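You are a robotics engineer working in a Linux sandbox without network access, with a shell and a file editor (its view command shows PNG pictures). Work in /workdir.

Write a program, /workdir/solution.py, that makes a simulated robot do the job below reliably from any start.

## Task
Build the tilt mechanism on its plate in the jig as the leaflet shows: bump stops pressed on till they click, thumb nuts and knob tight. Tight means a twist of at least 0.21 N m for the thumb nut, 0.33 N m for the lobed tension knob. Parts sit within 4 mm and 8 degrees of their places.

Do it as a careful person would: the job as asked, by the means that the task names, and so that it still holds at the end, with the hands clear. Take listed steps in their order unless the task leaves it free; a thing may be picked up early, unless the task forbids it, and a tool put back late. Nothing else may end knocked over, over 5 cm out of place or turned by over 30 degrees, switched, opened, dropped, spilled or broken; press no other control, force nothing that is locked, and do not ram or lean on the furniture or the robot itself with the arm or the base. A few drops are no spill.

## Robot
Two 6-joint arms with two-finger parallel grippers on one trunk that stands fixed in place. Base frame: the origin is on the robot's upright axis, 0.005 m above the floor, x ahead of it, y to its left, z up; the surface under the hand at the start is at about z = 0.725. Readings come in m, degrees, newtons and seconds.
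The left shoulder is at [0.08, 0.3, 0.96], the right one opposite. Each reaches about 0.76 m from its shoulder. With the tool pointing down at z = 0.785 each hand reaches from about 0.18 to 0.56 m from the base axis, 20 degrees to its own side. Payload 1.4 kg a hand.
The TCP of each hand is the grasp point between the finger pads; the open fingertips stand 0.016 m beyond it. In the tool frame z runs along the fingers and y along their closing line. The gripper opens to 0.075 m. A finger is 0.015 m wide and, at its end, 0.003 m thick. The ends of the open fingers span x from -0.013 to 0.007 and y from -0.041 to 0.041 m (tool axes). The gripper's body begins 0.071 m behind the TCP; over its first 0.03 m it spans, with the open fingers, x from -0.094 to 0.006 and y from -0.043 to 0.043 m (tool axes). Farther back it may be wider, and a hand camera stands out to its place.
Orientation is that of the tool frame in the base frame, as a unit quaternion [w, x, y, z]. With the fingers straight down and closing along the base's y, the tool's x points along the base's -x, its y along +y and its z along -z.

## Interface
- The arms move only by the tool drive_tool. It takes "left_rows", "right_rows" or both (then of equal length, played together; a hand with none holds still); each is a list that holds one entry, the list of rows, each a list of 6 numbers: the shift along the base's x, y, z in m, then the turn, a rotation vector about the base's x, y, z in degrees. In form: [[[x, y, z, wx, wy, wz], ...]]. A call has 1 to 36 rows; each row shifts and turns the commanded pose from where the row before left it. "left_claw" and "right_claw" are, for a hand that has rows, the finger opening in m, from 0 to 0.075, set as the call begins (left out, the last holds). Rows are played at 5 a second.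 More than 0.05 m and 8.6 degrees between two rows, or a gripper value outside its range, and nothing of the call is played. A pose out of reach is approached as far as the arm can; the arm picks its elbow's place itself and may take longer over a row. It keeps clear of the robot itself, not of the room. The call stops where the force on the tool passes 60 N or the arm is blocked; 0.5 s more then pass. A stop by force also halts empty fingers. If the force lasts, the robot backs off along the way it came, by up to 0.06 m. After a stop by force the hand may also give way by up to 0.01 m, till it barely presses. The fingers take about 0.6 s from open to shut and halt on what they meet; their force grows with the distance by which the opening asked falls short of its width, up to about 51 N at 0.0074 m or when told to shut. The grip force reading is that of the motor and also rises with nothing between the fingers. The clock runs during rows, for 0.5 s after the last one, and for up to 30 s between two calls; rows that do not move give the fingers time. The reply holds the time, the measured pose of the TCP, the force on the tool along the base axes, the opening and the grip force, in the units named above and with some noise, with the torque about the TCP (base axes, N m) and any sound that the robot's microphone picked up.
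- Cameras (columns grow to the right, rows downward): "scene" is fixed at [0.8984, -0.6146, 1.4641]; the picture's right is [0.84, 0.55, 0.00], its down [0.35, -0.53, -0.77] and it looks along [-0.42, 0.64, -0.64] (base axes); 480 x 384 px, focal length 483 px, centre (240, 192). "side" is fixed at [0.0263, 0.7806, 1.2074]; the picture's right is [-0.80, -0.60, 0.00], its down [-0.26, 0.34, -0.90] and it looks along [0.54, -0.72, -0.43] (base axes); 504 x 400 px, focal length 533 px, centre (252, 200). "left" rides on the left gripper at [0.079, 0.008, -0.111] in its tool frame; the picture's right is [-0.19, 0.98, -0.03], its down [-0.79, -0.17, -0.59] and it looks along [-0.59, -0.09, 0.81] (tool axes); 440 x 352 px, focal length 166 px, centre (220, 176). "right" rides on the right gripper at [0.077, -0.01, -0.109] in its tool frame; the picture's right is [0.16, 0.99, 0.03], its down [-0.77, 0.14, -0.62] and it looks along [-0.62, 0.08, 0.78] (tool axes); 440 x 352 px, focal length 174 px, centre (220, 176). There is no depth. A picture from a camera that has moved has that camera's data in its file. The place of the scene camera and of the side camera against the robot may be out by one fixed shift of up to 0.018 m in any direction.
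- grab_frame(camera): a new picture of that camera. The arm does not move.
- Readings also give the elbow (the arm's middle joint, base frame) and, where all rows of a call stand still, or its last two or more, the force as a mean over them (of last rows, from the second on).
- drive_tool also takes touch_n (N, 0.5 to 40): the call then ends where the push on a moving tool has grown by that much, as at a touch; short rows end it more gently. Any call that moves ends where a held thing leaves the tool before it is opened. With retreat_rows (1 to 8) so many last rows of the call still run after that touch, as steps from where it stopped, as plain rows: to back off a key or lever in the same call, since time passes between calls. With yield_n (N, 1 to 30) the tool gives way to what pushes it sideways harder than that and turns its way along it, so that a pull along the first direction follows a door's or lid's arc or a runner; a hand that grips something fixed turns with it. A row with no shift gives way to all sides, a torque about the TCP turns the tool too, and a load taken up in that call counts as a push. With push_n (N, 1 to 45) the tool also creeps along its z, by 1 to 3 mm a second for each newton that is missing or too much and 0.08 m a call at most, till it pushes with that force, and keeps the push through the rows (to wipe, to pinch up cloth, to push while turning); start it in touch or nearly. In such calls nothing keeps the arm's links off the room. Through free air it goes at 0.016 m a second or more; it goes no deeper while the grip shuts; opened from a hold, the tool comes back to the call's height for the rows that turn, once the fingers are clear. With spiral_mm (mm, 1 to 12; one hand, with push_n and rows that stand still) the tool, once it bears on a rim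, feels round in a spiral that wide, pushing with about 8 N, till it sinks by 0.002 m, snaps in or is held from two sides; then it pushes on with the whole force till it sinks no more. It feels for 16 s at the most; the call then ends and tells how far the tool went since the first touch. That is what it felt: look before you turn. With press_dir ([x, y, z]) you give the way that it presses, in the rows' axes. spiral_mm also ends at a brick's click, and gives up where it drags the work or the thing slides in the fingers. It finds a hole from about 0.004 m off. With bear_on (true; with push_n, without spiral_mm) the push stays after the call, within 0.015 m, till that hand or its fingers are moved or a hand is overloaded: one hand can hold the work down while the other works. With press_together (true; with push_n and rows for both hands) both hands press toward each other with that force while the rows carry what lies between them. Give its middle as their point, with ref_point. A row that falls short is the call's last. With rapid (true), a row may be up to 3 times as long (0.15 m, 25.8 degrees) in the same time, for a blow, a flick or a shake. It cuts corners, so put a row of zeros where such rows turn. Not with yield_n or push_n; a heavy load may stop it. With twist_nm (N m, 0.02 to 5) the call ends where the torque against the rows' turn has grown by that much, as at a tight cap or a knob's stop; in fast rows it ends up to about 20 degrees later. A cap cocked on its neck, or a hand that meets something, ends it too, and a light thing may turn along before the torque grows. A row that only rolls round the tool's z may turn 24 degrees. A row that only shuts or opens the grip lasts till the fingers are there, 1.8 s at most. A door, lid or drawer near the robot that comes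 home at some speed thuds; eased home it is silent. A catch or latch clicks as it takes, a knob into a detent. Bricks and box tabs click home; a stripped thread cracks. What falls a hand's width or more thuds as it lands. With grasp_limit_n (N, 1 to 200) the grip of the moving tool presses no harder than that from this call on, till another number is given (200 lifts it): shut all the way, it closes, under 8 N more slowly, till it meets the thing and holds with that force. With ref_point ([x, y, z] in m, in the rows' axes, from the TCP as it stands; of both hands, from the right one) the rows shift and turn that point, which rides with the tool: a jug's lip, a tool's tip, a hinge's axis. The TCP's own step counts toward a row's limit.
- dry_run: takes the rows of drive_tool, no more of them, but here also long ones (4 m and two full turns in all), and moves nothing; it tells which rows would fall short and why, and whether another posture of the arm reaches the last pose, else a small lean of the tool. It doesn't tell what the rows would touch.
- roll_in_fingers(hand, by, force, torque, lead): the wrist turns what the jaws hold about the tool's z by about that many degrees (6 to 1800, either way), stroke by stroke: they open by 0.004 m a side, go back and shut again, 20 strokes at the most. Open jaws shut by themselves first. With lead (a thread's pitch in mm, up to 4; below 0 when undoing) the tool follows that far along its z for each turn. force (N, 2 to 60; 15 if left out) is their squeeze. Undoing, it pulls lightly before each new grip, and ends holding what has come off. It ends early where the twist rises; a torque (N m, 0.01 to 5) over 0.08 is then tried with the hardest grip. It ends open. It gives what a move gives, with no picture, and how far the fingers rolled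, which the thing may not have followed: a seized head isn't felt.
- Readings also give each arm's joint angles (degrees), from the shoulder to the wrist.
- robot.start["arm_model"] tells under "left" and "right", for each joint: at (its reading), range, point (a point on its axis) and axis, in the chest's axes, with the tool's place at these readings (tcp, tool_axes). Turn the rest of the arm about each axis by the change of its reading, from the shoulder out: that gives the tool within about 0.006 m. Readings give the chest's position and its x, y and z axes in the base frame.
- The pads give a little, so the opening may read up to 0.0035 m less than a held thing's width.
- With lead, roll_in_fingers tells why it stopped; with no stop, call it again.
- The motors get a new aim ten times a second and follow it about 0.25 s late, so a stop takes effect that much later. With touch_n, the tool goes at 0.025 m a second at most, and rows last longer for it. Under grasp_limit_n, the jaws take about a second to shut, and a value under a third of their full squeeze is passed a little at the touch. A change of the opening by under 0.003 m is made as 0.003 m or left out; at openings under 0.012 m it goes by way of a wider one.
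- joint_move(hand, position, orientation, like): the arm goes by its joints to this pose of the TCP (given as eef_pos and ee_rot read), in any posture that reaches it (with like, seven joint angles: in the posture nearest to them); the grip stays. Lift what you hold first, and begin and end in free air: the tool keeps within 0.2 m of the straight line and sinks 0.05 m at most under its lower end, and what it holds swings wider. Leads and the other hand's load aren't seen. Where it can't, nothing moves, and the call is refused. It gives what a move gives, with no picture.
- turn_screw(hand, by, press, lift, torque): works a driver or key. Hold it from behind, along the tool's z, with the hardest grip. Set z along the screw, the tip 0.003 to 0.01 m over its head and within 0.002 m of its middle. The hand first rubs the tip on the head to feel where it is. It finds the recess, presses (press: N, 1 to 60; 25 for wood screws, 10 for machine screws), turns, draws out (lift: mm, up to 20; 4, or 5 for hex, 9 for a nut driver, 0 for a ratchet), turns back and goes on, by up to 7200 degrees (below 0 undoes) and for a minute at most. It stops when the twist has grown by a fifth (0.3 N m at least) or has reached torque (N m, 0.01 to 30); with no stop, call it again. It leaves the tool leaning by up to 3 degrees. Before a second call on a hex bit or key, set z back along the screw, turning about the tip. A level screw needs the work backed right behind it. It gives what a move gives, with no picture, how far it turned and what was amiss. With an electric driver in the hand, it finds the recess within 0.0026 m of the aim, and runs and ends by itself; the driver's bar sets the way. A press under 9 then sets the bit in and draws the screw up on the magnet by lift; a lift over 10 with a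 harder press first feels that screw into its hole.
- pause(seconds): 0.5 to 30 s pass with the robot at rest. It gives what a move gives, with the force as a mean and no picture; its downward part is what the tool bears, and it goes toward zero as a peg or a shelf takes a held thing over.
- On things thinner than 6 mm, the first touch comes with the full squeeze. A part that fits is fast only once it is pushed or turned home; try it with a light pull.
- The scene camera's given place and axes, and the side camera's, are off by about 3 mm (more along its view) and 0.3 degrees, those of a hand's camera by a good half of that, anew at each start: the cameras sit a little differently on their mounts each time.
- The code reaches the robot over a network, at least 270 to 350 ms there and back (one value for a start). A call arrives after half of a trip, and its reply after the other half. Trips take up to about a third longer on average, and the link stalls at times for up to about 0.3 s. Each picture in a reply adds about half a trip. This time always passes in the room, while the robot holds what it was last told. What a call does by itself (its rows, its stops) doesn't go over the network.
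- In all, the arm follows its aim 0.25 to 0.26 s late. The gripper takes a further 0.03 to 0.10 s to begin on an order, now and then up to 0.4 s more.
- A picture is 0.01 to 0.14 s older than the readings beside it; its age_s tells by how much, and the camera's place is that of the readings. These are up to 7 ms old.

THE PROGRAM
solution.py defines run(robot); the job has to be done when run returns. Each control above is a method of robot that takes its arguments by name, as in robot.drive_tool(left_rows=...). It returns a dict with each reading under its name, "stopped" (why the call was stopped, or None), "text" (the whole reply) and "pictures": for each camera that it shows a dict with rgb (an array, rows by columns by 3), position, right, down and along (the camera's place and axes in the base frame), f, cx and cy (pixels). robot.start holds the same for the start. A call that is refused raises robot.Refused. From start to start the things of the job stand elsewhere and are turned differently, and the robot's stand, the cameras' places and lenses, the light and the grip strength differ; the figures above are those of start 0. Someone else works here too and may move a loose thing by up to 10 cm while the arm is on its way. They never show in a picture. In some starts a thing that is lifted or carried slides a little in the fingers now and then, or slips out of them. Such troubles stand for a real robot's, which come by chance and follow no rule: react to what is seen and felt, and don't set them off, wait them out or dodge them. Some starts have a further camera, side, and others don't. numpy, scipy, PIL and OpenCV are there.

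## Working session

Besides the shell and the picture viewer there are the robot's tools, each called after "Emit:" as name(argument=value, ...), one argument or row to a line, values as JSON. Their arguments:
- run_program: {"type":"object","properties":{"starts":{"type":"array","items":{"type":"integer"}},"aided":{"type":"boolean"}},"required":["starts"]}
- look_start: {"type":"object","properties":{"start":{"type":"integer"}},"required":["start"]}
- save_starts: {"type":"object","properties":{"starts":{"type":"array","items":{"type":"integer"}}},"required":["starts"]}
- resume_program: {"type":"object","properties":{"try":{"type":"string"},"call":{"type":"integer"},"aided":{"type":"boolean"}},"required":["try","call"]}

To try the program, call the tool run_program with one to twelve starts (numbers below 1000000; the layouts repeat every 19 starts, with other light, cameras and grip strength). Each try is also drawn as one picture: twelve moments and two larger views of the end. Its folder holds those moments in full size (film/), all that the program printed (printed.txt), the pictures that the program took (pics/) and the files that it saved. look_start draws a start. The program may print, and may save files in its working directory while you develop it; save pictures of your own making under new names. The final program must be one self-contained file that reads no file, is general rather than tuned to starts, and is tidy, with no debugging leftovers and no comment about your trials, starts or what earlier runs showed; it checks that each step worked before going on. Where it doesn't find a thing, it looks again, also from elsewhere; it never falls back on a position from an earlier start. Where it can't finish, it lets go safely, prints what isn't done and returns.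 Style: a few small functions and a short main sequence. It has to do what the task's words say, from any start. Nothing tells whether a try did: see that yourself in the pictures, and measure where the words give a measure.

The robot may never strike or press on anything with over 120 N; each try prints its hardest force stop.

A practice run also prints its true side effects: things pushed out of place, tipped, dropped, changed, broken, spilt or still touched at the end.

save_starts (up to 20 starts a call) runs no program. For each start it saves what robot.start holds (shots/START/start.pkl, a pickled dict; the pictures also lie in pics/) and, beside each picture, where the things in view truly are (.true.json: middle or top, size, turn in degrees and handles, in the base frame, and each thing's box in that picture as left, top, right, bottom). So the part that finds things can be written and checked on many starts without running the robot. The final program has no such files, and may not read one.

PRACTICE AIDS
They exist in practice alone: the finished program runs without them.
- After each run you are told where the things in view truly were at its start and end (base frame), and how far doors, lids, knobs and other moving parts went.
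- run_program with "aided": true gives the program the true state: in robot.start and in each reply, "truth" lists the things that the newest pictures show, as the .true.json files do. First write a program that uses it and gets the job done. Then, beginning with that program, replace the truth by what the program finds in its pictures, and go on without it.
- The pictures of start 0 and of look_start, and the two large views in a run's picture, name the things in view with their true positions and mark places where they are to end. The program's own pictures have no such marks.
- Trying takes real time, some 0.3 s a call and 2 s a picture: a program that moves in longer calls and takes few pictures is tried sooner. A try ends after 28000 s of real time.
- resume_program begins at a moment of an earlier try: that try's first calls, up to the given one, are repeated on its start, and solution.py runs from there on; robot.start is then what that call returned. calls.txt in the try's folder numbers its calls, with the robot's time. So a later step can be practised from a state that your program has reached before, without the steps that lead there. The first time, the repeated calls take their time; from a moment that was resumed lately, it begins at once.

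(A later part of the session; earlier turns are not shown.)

```bash
cd /workdir && ls -la src dev && wc -l src/*.py
```

```text
dev:
total 104
drwxr-xr-x  3 agent agent 4096 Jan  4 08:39 .
drwxr-xr-x 10 agent agent 4096 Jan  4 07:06 ..
drwxr-xr-x  2 agent agent 4096 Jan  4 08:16 __pycache__
-rw-r--r--  1 agent agent 5576 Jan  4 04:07 ba.py
-rwxr-xr-x  1 agent agent  862 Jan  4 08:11 cr
-rw-r--r--  1 agent agent  491 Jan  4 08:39 cu.py
-rw-r--r--  1 agent agent 2628 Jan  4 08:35 data.py
-rw-r--r--  1 agent agent 2788 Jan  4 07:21 dry.py
-rw-r--r--  1 agent agent  258 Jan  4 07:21 ed.py
-rw-r--r--  1 agent agent 5192 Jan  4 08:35 exp.py
-rw-r--r--  1 agent agent 2318 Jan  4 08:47 fe.py
-rw-r--r--  1 agent agent 1065 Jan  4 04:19 harness.py
-rw-r--r--  1 agent agent 2142 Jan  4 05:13 inst.py
-rw-r--r--  1 agent agent 1774 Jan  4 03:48 kin.py
-rwxr-xr-x  1 agent agent  264 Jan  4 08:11 lg
-rw-r--r--  1 agent agent 1535 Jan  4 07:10 main_011.py
-rw-r--r--  1 agent agent 2547 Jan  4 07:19 main_012.py
-rw-r--r--  1 agent agent  471 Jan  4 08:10 main_013.py
-rw-r--r--  1 agent agent 1135 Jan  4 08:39 om.py
-rw-r--r--  1 agent agent 1362 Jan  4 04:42 replay.py
-rw-r--r--  1 agent agent 1842 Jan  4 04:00 rig0.py
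-rwxr-xr-x  1 agent agent  948 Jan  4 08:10 sm
-rwxr-xr-x  1 agent agent  811 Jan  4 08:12 tw
-rw-r--r--  1 agent agent 1345 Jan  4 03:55 util.py

src:
total 124
drwxr-xr-x  3 agent agent  4096 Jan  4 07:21 .
drwxr-xr-x 10 agent agent  4096 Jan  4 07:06 ..
drwxr-xr-x  2 agent agent  4096 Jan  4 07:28 __pycache__
-rw-r--r--  1 agent agent  6751 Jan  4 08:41 a_geometry.py
-rw-r--r--  1 agent agent  4633 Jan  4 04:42 b_belief.py
-rw-r--r--  1 agent agent  8631 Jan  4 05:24 c_view.py
-rw-r--r--  1 agent agent  5233 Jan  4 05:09 d_shape.py
-rw-r--r--  1 agent agent  9979 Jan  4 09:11 e_parts.py
-rw-r--r--  1 agent agent 10253 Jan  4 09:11 f_hand.py
-rw-r--r--  1 agent agent 11610 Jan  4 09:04 g_plan.py
-rw-r--r--  1 agent agent  8683 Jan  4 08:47 h_find.py
-rw-r--r--  1 agent agent  7352 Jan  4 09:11 i_bench.py
-rw-r--r--  1 agent agent  6214 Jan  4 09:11 j_work.py
-rw-r--r--  1 agent agent  5602 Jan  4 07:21 k_fit.py
-rw-r--r--  1 agent agent  3183 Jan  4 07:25 l_job.py
  167 src/a_geometry.py
  100 src/b_belief.py
  172 src/c_view.py
   97 src/d_shape.py
  183 src/e_parts.py
  195 src/f_hand.py
  215 src/g_plan.py
  152 src/h_find.py
  129 src/i_bench.py
  130 src/j_work.py
  131 src/k_fit.py
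   82 src/l_job.py
 1753 total
```

```bash
cd /workdir && cat src/a_*.py src/b_*.py src/c_*.py
```

```text
"""Build the tilt mechanism in its jig with two arms and their hand cameras.

Lengths are in mm and angles in degrees. A pose is a 4 x 4 matrix in the base frame.
"""
from collections import defaultdict, namedtuple
from copy import copy

import cv2
import numpy as np
from scipy.ndimage import gaussian_filter1d
from scipy.spatial.transform import Rotation

inv, norm = np.linalg.inv, np.linalg.norm
X, Y, Z = np.eye(3)


class Failed(Exception):
    """A step did not work."""


# ---------------------------------------------------------------- poses

def shift(vector):
    vector = np.asarray(vector, float)
    pose = np.tile(np.eye(4), vector.shape[:-1] + (1, 1))
    pose[..., :3, 3] = vector
    return pose


def turn(axis, angle=1.0):
    vector = np.asarray(angle, float)[..., None] * axis
    pose = shift(0 * vector)
    matrix = Rotation.from_rotvec(vector.reshape(-1, 3), degrees=True).as_matrix()
    pose[..., :3, :3] = matrix.reshape(vector.shape + (3,))
    return pose


def place_of(pose):
    return pose[..., :3, 3]


def turn_of(pose):
    return Rotation.from_matrix(pose[..., :3, :3]).as_rotvec(degrees=True)


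def tilt_of(pose):
    return np.degrees(np.arccos(np.clip(pose[..., 2, 2], -1, 1)))


def raised(pose, height):
    return shift(np.asarray(height, float)[..., None] * Z) @ pose


def scaled(pose, factor):
    """The same pose in another unit of length."""
    return shift((factor - 1) * place_of(pose)) @ pose


def carry(pose, points):
    """Points given in a pose's own frame, as seen from outside it."""
    points = np.asarray(points, float)
    if pose.ndim == 2:
        return points @ pose[:3, :3].T + pose[:3, 3]
    return points @ np.swapaxes(pose[..., :3, :3], -1, -2) + pose[..., None, :3, 3]


def nudge(step):
    """The pose of a shift and a rotation vector, given as six numbers."""
    return shift(step[:3]) @ turn(np.asarray(step[3:], float))


def step_between(start, end):
    """The shift and the rotation vector, in base axes, from one pose to another."""
    return np.concatenate([place_of(end) - place_of(start), turn_of(end @ inv(start))], -1)


def stepped(pose, step):
    """The pose after such a step."""
    return shift(place_of(pose)) @ nudge(step) @ shift(-place_of(pose)) @ pose


def unit(vector):
    return vector / (norm(vector, axis=-1, keepdims=True) + 1e-12)


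def heading_of(vector):
    return np.degrees(np.arctan2(vector[..., 1], vector[..., 0]))


def tool_pose(place, heading, lean):
    """Fingers down, swung forward by lean; their closing line lies level, across the heading."""
    return shift(place) @ turn(Z, heading) @ turn(Y, 180 - np.asarray(lean))


# ---------------------------------------------------------------- the arm

SHOULDER = {"left": np.array([60., 300, 960]), "right": np.array([60., -300, 960])}
JOINT_AXES = np.array([Z, Y, Y, Y, X, Z])
LINKS = np.array([[20., 0, 0], [0, 0, 264], [-60, 0, 245], [0, 0, 74], [0, 0, 0], [44, 0, 167]])
JOINT_LOW, JOINT_HIGH = np.array([[-120, -88, 22, -88, -88, -118], [120, 118, 175, 88, 88, 118]])
GIVE = np.array([0.72, 0.72, 0.72, 5.3, 5.3, 5.3])  # how far each joint yields to one N m
STICTION = np.array([0.3, 0.6, 0.45, 0.38, 0.38, 0.38])  # how far the aim must lead a joint to break it loose


def link_poses(side, angles, base=np.eye(4), stretch=np.zeros(6)):
    """The pose at the end of each link; the last one is the tool's."""
    poses = [shift(SHOULDER[side]) @ base]
    for link in turn(JOINT_AXES, angles) @ shift(LINKS + stretch[:, None] * Z):
        poses.append(poses[-1] @ link)
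    return np.array(poses[1:])


def joint_angles(side, pose):
    """Inverse kinematics of one or many poses; out of reach, the elbow comes out straight."""
    wrist = place_of(pose @ shift(-LINKS[5])) - SHOULDER[side]
    swing = heading_of(wrist)
    axes = (turn(Z, -swing) @ pose)[..., :3, :3]
    pitch = (np.arctan2(axes[..., 0, 2], axes[..., 2, 2]) + 0.5) % (2 * np.pi) - 0.5
    bend = -np.arcsin(np.clip(axes[..., 1, 2], -1, 1))
    roll = np.arctan2(axes[..., 1, 0], axes[..., 1, 1])
    out = norm(wrist[..., :2], axis=-1) - LINKS[0, 0] - LINKS[3, 2] * np.sin(pitch)
    up = wrist[..., 2] - LINKS[3, 2] * np.cos(pitch)
    upper, fore = norm(LINKS[1]), norm(LINKS[2])
    elbow = np.arccos(np.clip((out ** 2 + up ** 2 - upper ** 2 - fore ** 2) / (2 * upper * fore), -1, 1))
    lift = np.arctan2(out, up) - np.arctan2(fore * np.sin(elbow), upper + fore * np.cos(elbow))
    elbow = elbow + np.arctan2(-LINKS[2, 0], LINKS[2, 2])
    return np.degrees(np.stack([np.radians(swing), lift, elbow, pitch - lift - elbow, bend, roll], -1))


def gravity_torques(side, angles):
    """Rough load on each joint in N m, which is what makes the arm sag."""
    poses = link_poses(side, angles)
    ends = place_of(poses)
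    centres = np.array([(ends[0] + ends[1]) / 2, (ends[1] + ends[2]) / 2, ends[3], ends[3] + 70 * poses[5, :3, 2]])
    weights, borne_by = np.array([12, 12, 5, 8]), np.array([1, 2, 3, 5])
    torques = np.zeros(6)
    for joint in range(1, 6):
        moment = (weights * (borne_by >= joint)) @ (centres - ends[joint - 1]) / 1000
        torques[joint] = np.cross(Z, moment) @ poses[joint - 1, :3, :3] @ JOINT_AXES[joint]
    return torques


def pressing(side, angles):
    """How far the aim must lead each joint for the tool to press straight down with one newton."""
    poses = link_poses(side, angles)
    arms = place_of(poses[-1]) - np.r_[[SHOULDER[side]], place_of(poses[:-1])]
    return GIVE * np.einsum("nij,nj,ni->n", poses[:, :3, :3], JOINT_AXES, np.cross(Z, arms)) / 1000


def line(side, start, goal):
    """Poses at short steps from one to another: the joints turn evenly, but the climb is steady and a short way straight."""
    first, last = joint_angles(side, np.array([start, goal]))
    shares = np.linspace(0, 1, int(max(norm(place_of(goal - start)) / 10, np.abs(last - first).max() / 5)) + 2)
    poses = np.array([link_poses(side, first + t * (last - first))[-1] for t in shares])
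    straight = slice(0 if norm(place_of(goal - start)[:2]) < 60 else 2, 3)
    poses[:, straight, 3] = (place_of(start) + shares[:, None] * place_of(goal - start))[:, straight]
    return poses


def paced(poses, speed):
    """Poses along a line, one for each fifth of a second, easing in and out."""
    steps = step_between(poses[:-1], poses[1:])
    times = np.r_[0, np.cumsum(np.maximum(5 * norm(steps[:, :3], axis=1) / speed, norm(steps[:, 3:], axis=1) / 7.5) + 1e-6)]
    count = int(times[-1]) + 1
    shares = np.cumsum(np.convolve(np.ones(count), np.ones(min(count, 3))))
    stages = np.interp(shares / shares[-1] * times[-1], times, np.arange(len(times))) - 1e-9
    return [stepped(poses[int(stage)], stage % 1 * steps[int(stage)]) for stage in stages]
from a_geometry import *
# ---------------------------------------------------------------- what the robot believes

class Belief:
    """Kalman filter over the jig's pose and size and over the errors of both arms' readings.

    The work is described in the jig's frame: origin under the plate's middle on the board's top,
    lengths as designed. The state is the jig's x, y, z, heading and size, then ARM_DOUBT for each arm.
    """
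    ARM_DOUBT = np.array([
        [3, 3, 3, 0.3, 0.9, 0.3],  # the shoulder's pose
        [1.5, 1.5, 1.5, 2.5, 2.5, 2.5],  # joint offsets
        [0, 0.1, 0.06, 0.4, 0.4, 0],  # sag for each N m
        [0, 2.5, 2.5, 1, 0, 1],  # link lengths
        [1.5, 1.5, 2.2, 0.17, 0.17, 0.17],  # the camera's seat
        [0.12, 0.1, 0.1, 0.08, 0.1, 0.1]])  # play
    ARM = {"left": 5, "right": 41}

    def __init__(self):
        self.mean = np.r_[520, 0, 740, 0, 0.95, np.zeros(72)]
        self.cover = np.diag(np.r_[20, 20, 10, 4, 0.03, self.ARM_DOUBT.ravel(), self.ARM_DOUBT.ravel()] ** 2)

    @property
    def size(self):
        return self.mean[4]

    def to_base(self, pose):
        return shift(self.mean[:3]) @ turn(Z, self.mean[3]) @ scaled(pose, self.size)

    def to_jig(self, pose):
        return scaled(turn(Z, -self.mean[3]) @ shift(-self.mean[:3]) @ pose, 1 / self.size)

    def errors(self, side):
        return self.mean[self.ARM[side]:][:36].reshape(6, 6)

    def tool(self, side, reading):
        """Where in the jig's frame a tool is that reads this pose."""
        base, offset, sag, stretch, _, play = self.errors(side)
        angles = joint_angles(side, reading)
        bent = link_poses(side, angles + offset + sag * gravity_torques(side, angles) + play, nudge(base), stretch)
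        return self.to_jig(bent[-1] @ inv(link_poses(side, angles)[-1]) @ reading)

    def reading(self, side, pose):
        """What the tool reads when it is at this pose in the jig's frame."""
        reading = wanted = self.to_base(pose)
        for _ in range(4):
            reading = reading @ inv(self.to_base(self.tool(side, reading))) @ wanted
        return reading

    def seat(self, side, mount):
        """The camera's pose on its tool."""
        return scaled(mount @ nudge(self.errors(side)[4]), 1 / self.size)

    def expect(self, side, reading, mount):
        """The camera's pose in the jig's frame, and how it changes with the state."""
        pose, slope = self.tool(side, reading) @ self.seat(side, mount), np.zeros((6, len(self.mean)))
        for i in np.r_[0:5, self.ARM[side] + np.flatnonzero(self.ARM_DOUBT)]:
            self.mean[i] += 1e-4
            slope[:, i] = step_between(pose, self.tool(side, reading) @ self.seat(side, mount)) / 1e-4
            self.mean[i] -= 1e-4
        return pose, slope

    def gain(self, slope, weight):
        return self.cover @ slope.T @ inv(np.eye(len(slope)) + weight @ slope @ self.cover @ slope.T) @ weight

    def narrow(self, gain, slope):
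        self.cover = self.cover - gain @ slope @ self.cover
        self.cover = (self.cover + self.cover.T) / 2

    def learn(self, side, reading, mount, seen, weight):
        """Take in a camera pose found in a picture; weight is the picture's information on it."""
        prior = self.mean.copy()
        for _ in range(4):
            pose, slope = self.expect(side, reading, mount)
            miss, gain = step_between(pose, seen), self.gain(slope, weight)
            self.mean = prior + gain @ (miss + slope @ (self.mean - prior))
            if norm(miss) < 4:
                break
        self.narrow(gain, slope)

    def learn_seat(self, side, mount, miss, weight):
        """Take in how far from their place the fingers show in the hand's own picture."""
        slope = np.zeros((3, len(self.mean)))
        slope[:, self.ARM[side] + 24:][:, :3] = -mount[:3, :3]
        gain = self.gain(slope, weight)
        self.mean = self.mean + gain @ miss
        self.narrow(gain, slope)

    def moved(self, side, change):
        """The play of each joint is forgotten as far as the arm has moved."""
        play = np.arange(30, 36) + self.ARM[side]
        keep = np.ones(len(self.mean))
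        keep[play] = np.exp(-0.1 - (np.abs(change) + np.abs(change).mean()) / 10)
        self.mean = self.mean * keep
        self.cover = self.cover * np.outer(keep, keep)
        self.cover[play, play] += (1 - keep[play] ** 2) * self.ARM_DOUBT[5] ** 2

    def doubt_jig(self, amount):
        """The jig lies loose on the table and may have slid by about this much."""
        self.cover[[0, 1, 3], [0, 1, 3]] += (amount * np.array([1, 1, 0.25])) ** 2
from b_belief import *
# ---------------------------------------------------------------- pictures and the jig in them

PLATE_TOP, TABLE = 4, -12
BOARD = np.array([(180., -400), (180, 400), (-120, 400), (-120, -400)])
PLATE = np.array([(85., -120), (85, -92), (56, -60), (56, 20), (85, 46.3), (85, 120)])
PLATE = np.r_[PLATE, PLATE[::-1] * [-1, 1]]
PLATE_EDGES = {1: (.08, .92), 2: (.04, .96), 3: (.08, .92), 4: (.04, .36), 5: (.06, .18), 11: (.06, .18)}


def camera_pose(picture):
    pose = shift(1000 * np.array(picture["position"]))
    axes = np.array([picture["right"], picture["down"], picture["along"]]).T
    pose[:3, :3] = Rotation.from_matrix(axes).as_matrix()
    return pose


class View:
    """A picture with its camera's pose in the jig's frame; free marks what the hand doesn't hide."""

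    def __init__(self, picture, pose):
        self.pixels = np.array(picture["rgb"], np.uint8)
        self.focal, self.centre = picture["f"], np.array([picture["cx"], picture["cy"]]) - 0.5
        self.pose = pose
        self.free = np.pad(np.ones(np.subtract(self.pixels.shape[:2], 4), np.uint8), 2)

    @property
    def rgb(self):
        return np.float32(self.pixels)

    def depth(self, points):
        return (points - place_of(self.pose)) @ self.pose[:3, 2]

    def project(self, points):
        local = (points - place_of(self.pose)) @ self.pose[:3, :3]
        return self.focal * local[..., :2] / np.maximum(local[..., 2:], 1) + self.centre

    def without(self, solids):
        """The same view, but blind where these solids are."""
        view = copy(self)
        view.free = self.free.copy()
        for corners in (solid.reshape(-1, 3) for solid in solids if self.depth(solid).max() > 10):
            hull = cv2.convexHull(self.project(corners).clip(-4000, 4000).round().astype(np.int32))
            cv2.fillConvexPoly(view.free, hull, 0)
            cv2.polylines(view.free, [hull], True, 0, 3)
        return view

    def shows(self, pixels):
        return sample(self.free, pixels, cv2.INTER_NEAREST) > 0

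    def across(self, points, outward, along):
        """The unit normals in the picture of edges that run through these points."""
        pixels = self.project(points)
        normals = unit(self.project(points + along) - pixels)[..., ::-1] * [1, -1]
        return normals * np.sign(np.sum((self.project(points + outward) - pixels) * normals, -1))[..., None]

    def slopes(self, points, normals):
        """How many pixels each edge moves along its normal for a mm that its point moves."""
        local = (points - place_of(self.pose)) @ self.pose[:3, :3]
        back = -np.sum(normals * local[:, :2], 1) / local[:, 2]
        return (np.c_[normals, back] * self.focal / local[:, 2:]) @ self.pose[:3, :3].T


def sample(image, pixels, method=cv2.INTER_LINEAR):
    """The image's values at an array of pixel places."""
    flat = np.asarray(pixels, np.float32).reshape(-1, 2).clip(-4000, 4000)
    grid = np.resize(flat, (len(flat) // 256 + 1, 256, 2))
    values = cv2.remap(image, grid, None, method, borderMode=cv2.BORDER_REPLICATE)
    return values.reshape((-1,) + image.shape[2:])[:len(flat)].reshape(pixels.shape[:-1] + image.shape[2:])


def woodness(rgb):
    red, blue = rgb[..., 0], rgb[..., 2]
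    return np.clip(5 * (red - blue) / (red + blue + 40), 0, 1)


def edge_profiles(image, pixels, normals, reach):
    """Offsets along the normals, and the height of the image's step at each of them."""
    pitch, blur = (0.5, 0.8) if reach < 6 else (1.0, 2.5)
    offsets = np.arange(-reach - 3 * blur, reach + 3 * blur + 0.01, pitch)
    line = pixels[:, None] + normals[:, None] * offsets[:, None]
    aside = (normals[:, ::-1] * [1, -1])[:, None]
    values = sum(sample(image, line + k * aside, cv2.INTER_CUBIC) for k in (-1, 0, 1)) / 3
    return offsets, gaussian_filter1d(values, blur / pitch, axis=1, order=1) * 2.5 * blur / pitch


def strongest(offsets, steps, reach):
    """The offset and height of each profile's best step; the height is 0 where it has no peak."""
    best = np.where(np.abs(offsets) <= reach, steps * (1 - 0.3 * (offsets / reach) ** 2), -np.inf).argmax(1)
    before, peak, after = (steps[np.arange(len(best)), best + k] for k in (-1, 0, 1))
    between = np.clip(0.5 * (before - after) / np.minimum(before - 2 * peak + after, -1e-9), -1, 1)
    return offsets[best] + between * (offsets[1] - offsets[0]), peak * (peak >= np.maximum(before, after))


def jig_outline():
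    """Points on the plate's and the board's outline: place, direction, and the height of the edge's foot."""
    pieces = [(BOARD[i], BOARD[(i + 1) % 4], (.01, .99), 0, -10.6, 8) for i in range(4)]
    for i, span in PLATE_EDGES.items():
        a, b = PLATE[i], PLATE[(i + 1) % 12]
        pieces += [(a, b, span, PLATE_TOP, 0, 3), (b * [-1, 1], a * [-1, 1], 1 - np.array(span), PLATE_TOP, 0, 3)]
    rows = [[*(a + t * (b - a)), top, *unit(b - a), 0, foot] for a, b, span, top, foot, gap in pieces
            for t in np.linspace(*span, int(norm(b - a) * abs(span[1] - span[0]) / gap) + 1)]
    return np.split(np.array(rows), [3, 6], axis=1)


JIG_OUTLINE = jig_outline()


def jig_edges(view, reach):
    """The outline's points that show as edges: the points, the pixels found and their normals."""
    points, along, foot = JIG_OUTLINE
    outward, on_plate = np.cross(along, Z), points[:, 2] > 0
    facing = np.sum((place_of(view.pose) - points) * outward, 1) > 0
    points = np.where(facing[:, None], np.c_[points[:, :2], foot], points)
    pixels, normals = view.project(points), view.across(points, outward, along)
    keep = view.shows(pixels) & (view.depth(points) > 30)
    points, pixels, normals, on_plate = points[keep], pixels[keep], normals[keep], on_plate[keep]
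    if len(points) < 10:
        return points, pixels, normals
    red, _, blue = cv2.split(view.rgb)
    layers = np.dstack([red / 100, (blue - red) / 50]) if reach < 6 else woodness(view.rgb)[..., None] * np.float32([1, -1])
    offsets, steps = edge_profiles(layers, pixels, normals, reach)
    offsets, heights = strongest(offsets, np.where(on_plate[:, None], steps[..., 0], steps[..., 1]), reach)
    good = heights > 0.25
    return points[good], (pixels + normals * (offsets + 0.18)[:, None])[good], normals[good]


def track_jig(view, cover):
    """Move the view's pose till the jig's outline lies on its edges.

    Returns the picture's information on that pose and how many points agree.
    """
    expected, weight, agree = view.pose, np.zeros((6, 6)), 0
    doubt = np.sqrt(np.trace(cover[:3, :3]) + 9 * np.trace(cover[3:, 3:]))
    for reach in [r for r in (40, 30, 20, 12, 8) if r < 4 * doubt] + [5, 3, 2.5]:
        points, found, normals = jig_edges(view, reach)
        if len(points) < 10:
            return np.zeros((6, 6)), 0
        spread = max(reach / 6, 0.4)
        for _ in range(4):
            miss = np.sum((view.project(points) - found) * normals, 1)
            slopes = view.slopes(points, normals)
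            slopes = np.c_[-slopes, np.radians(np.cross(slopes, points - place_of(view.pose)))]
            trust = 0.5 / (spread ** 2 + miss ** 2)
            weight = slopes.T @ (slopes * trust[:, None])
            pull = slopes.T @ (trust * miss) + inv(cover) @ step_between(expected, view.pose)
            view.pose = stepped(view.pose, -np.linalg.solve(weight + inv(cover), pull))
        agree = np.sum(np.abs(miss) < 0.7)
    return weight, agree


def plan_points(xs, ys, height):
    """A level grid of points: rows run along x, columns along y."""
    return np.stack(np.broadcast_arrays(xs[:, None], ys[None, :], float(height)), -1)


def search_jig(view, reach):
    """Where the jig's pattern of wood fits best, as a pose in the frame that the view now has."""
    xs, ys = np.arange(-200 - reach, 261 + reach, 4.), np.arange(-480 - reach, 481 + reach, 4.)
    points = plan_points(xs, ys, 0)
    pixels = view.project(points)
    wood = (sample(woodness(view.rgb), pixels) - 0.4) * (view.shows(pixels) & (view.depth(points) > 30))
    fits = []
    for heading in np.arange(-24, 25, 2.):
        pattern = np.full((116, 241), -0.5, np.float32)
        for outline, value in ((BOARD, 1), (PLATE, -3)):
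            corners = (outline @ turn(Z, heading)[:2, :2].T + [200, 480]) / 4
            cv2.fillPoly(pattern, [corners[:, ::-1].round().astype(np.int32)], value)
        _, score, _, (column, row) = cv2.minMaxLoc(cv2.matchTemplate(np.float32(wood), pattern, cv2.TM_CCORR))
        fits.append((score, 4 * row - reach, 4 * column - reach, heading))
    _, x, y, heading = max(fits)
    return shift([x, y, 0]) @ turn(Z, heading)
```

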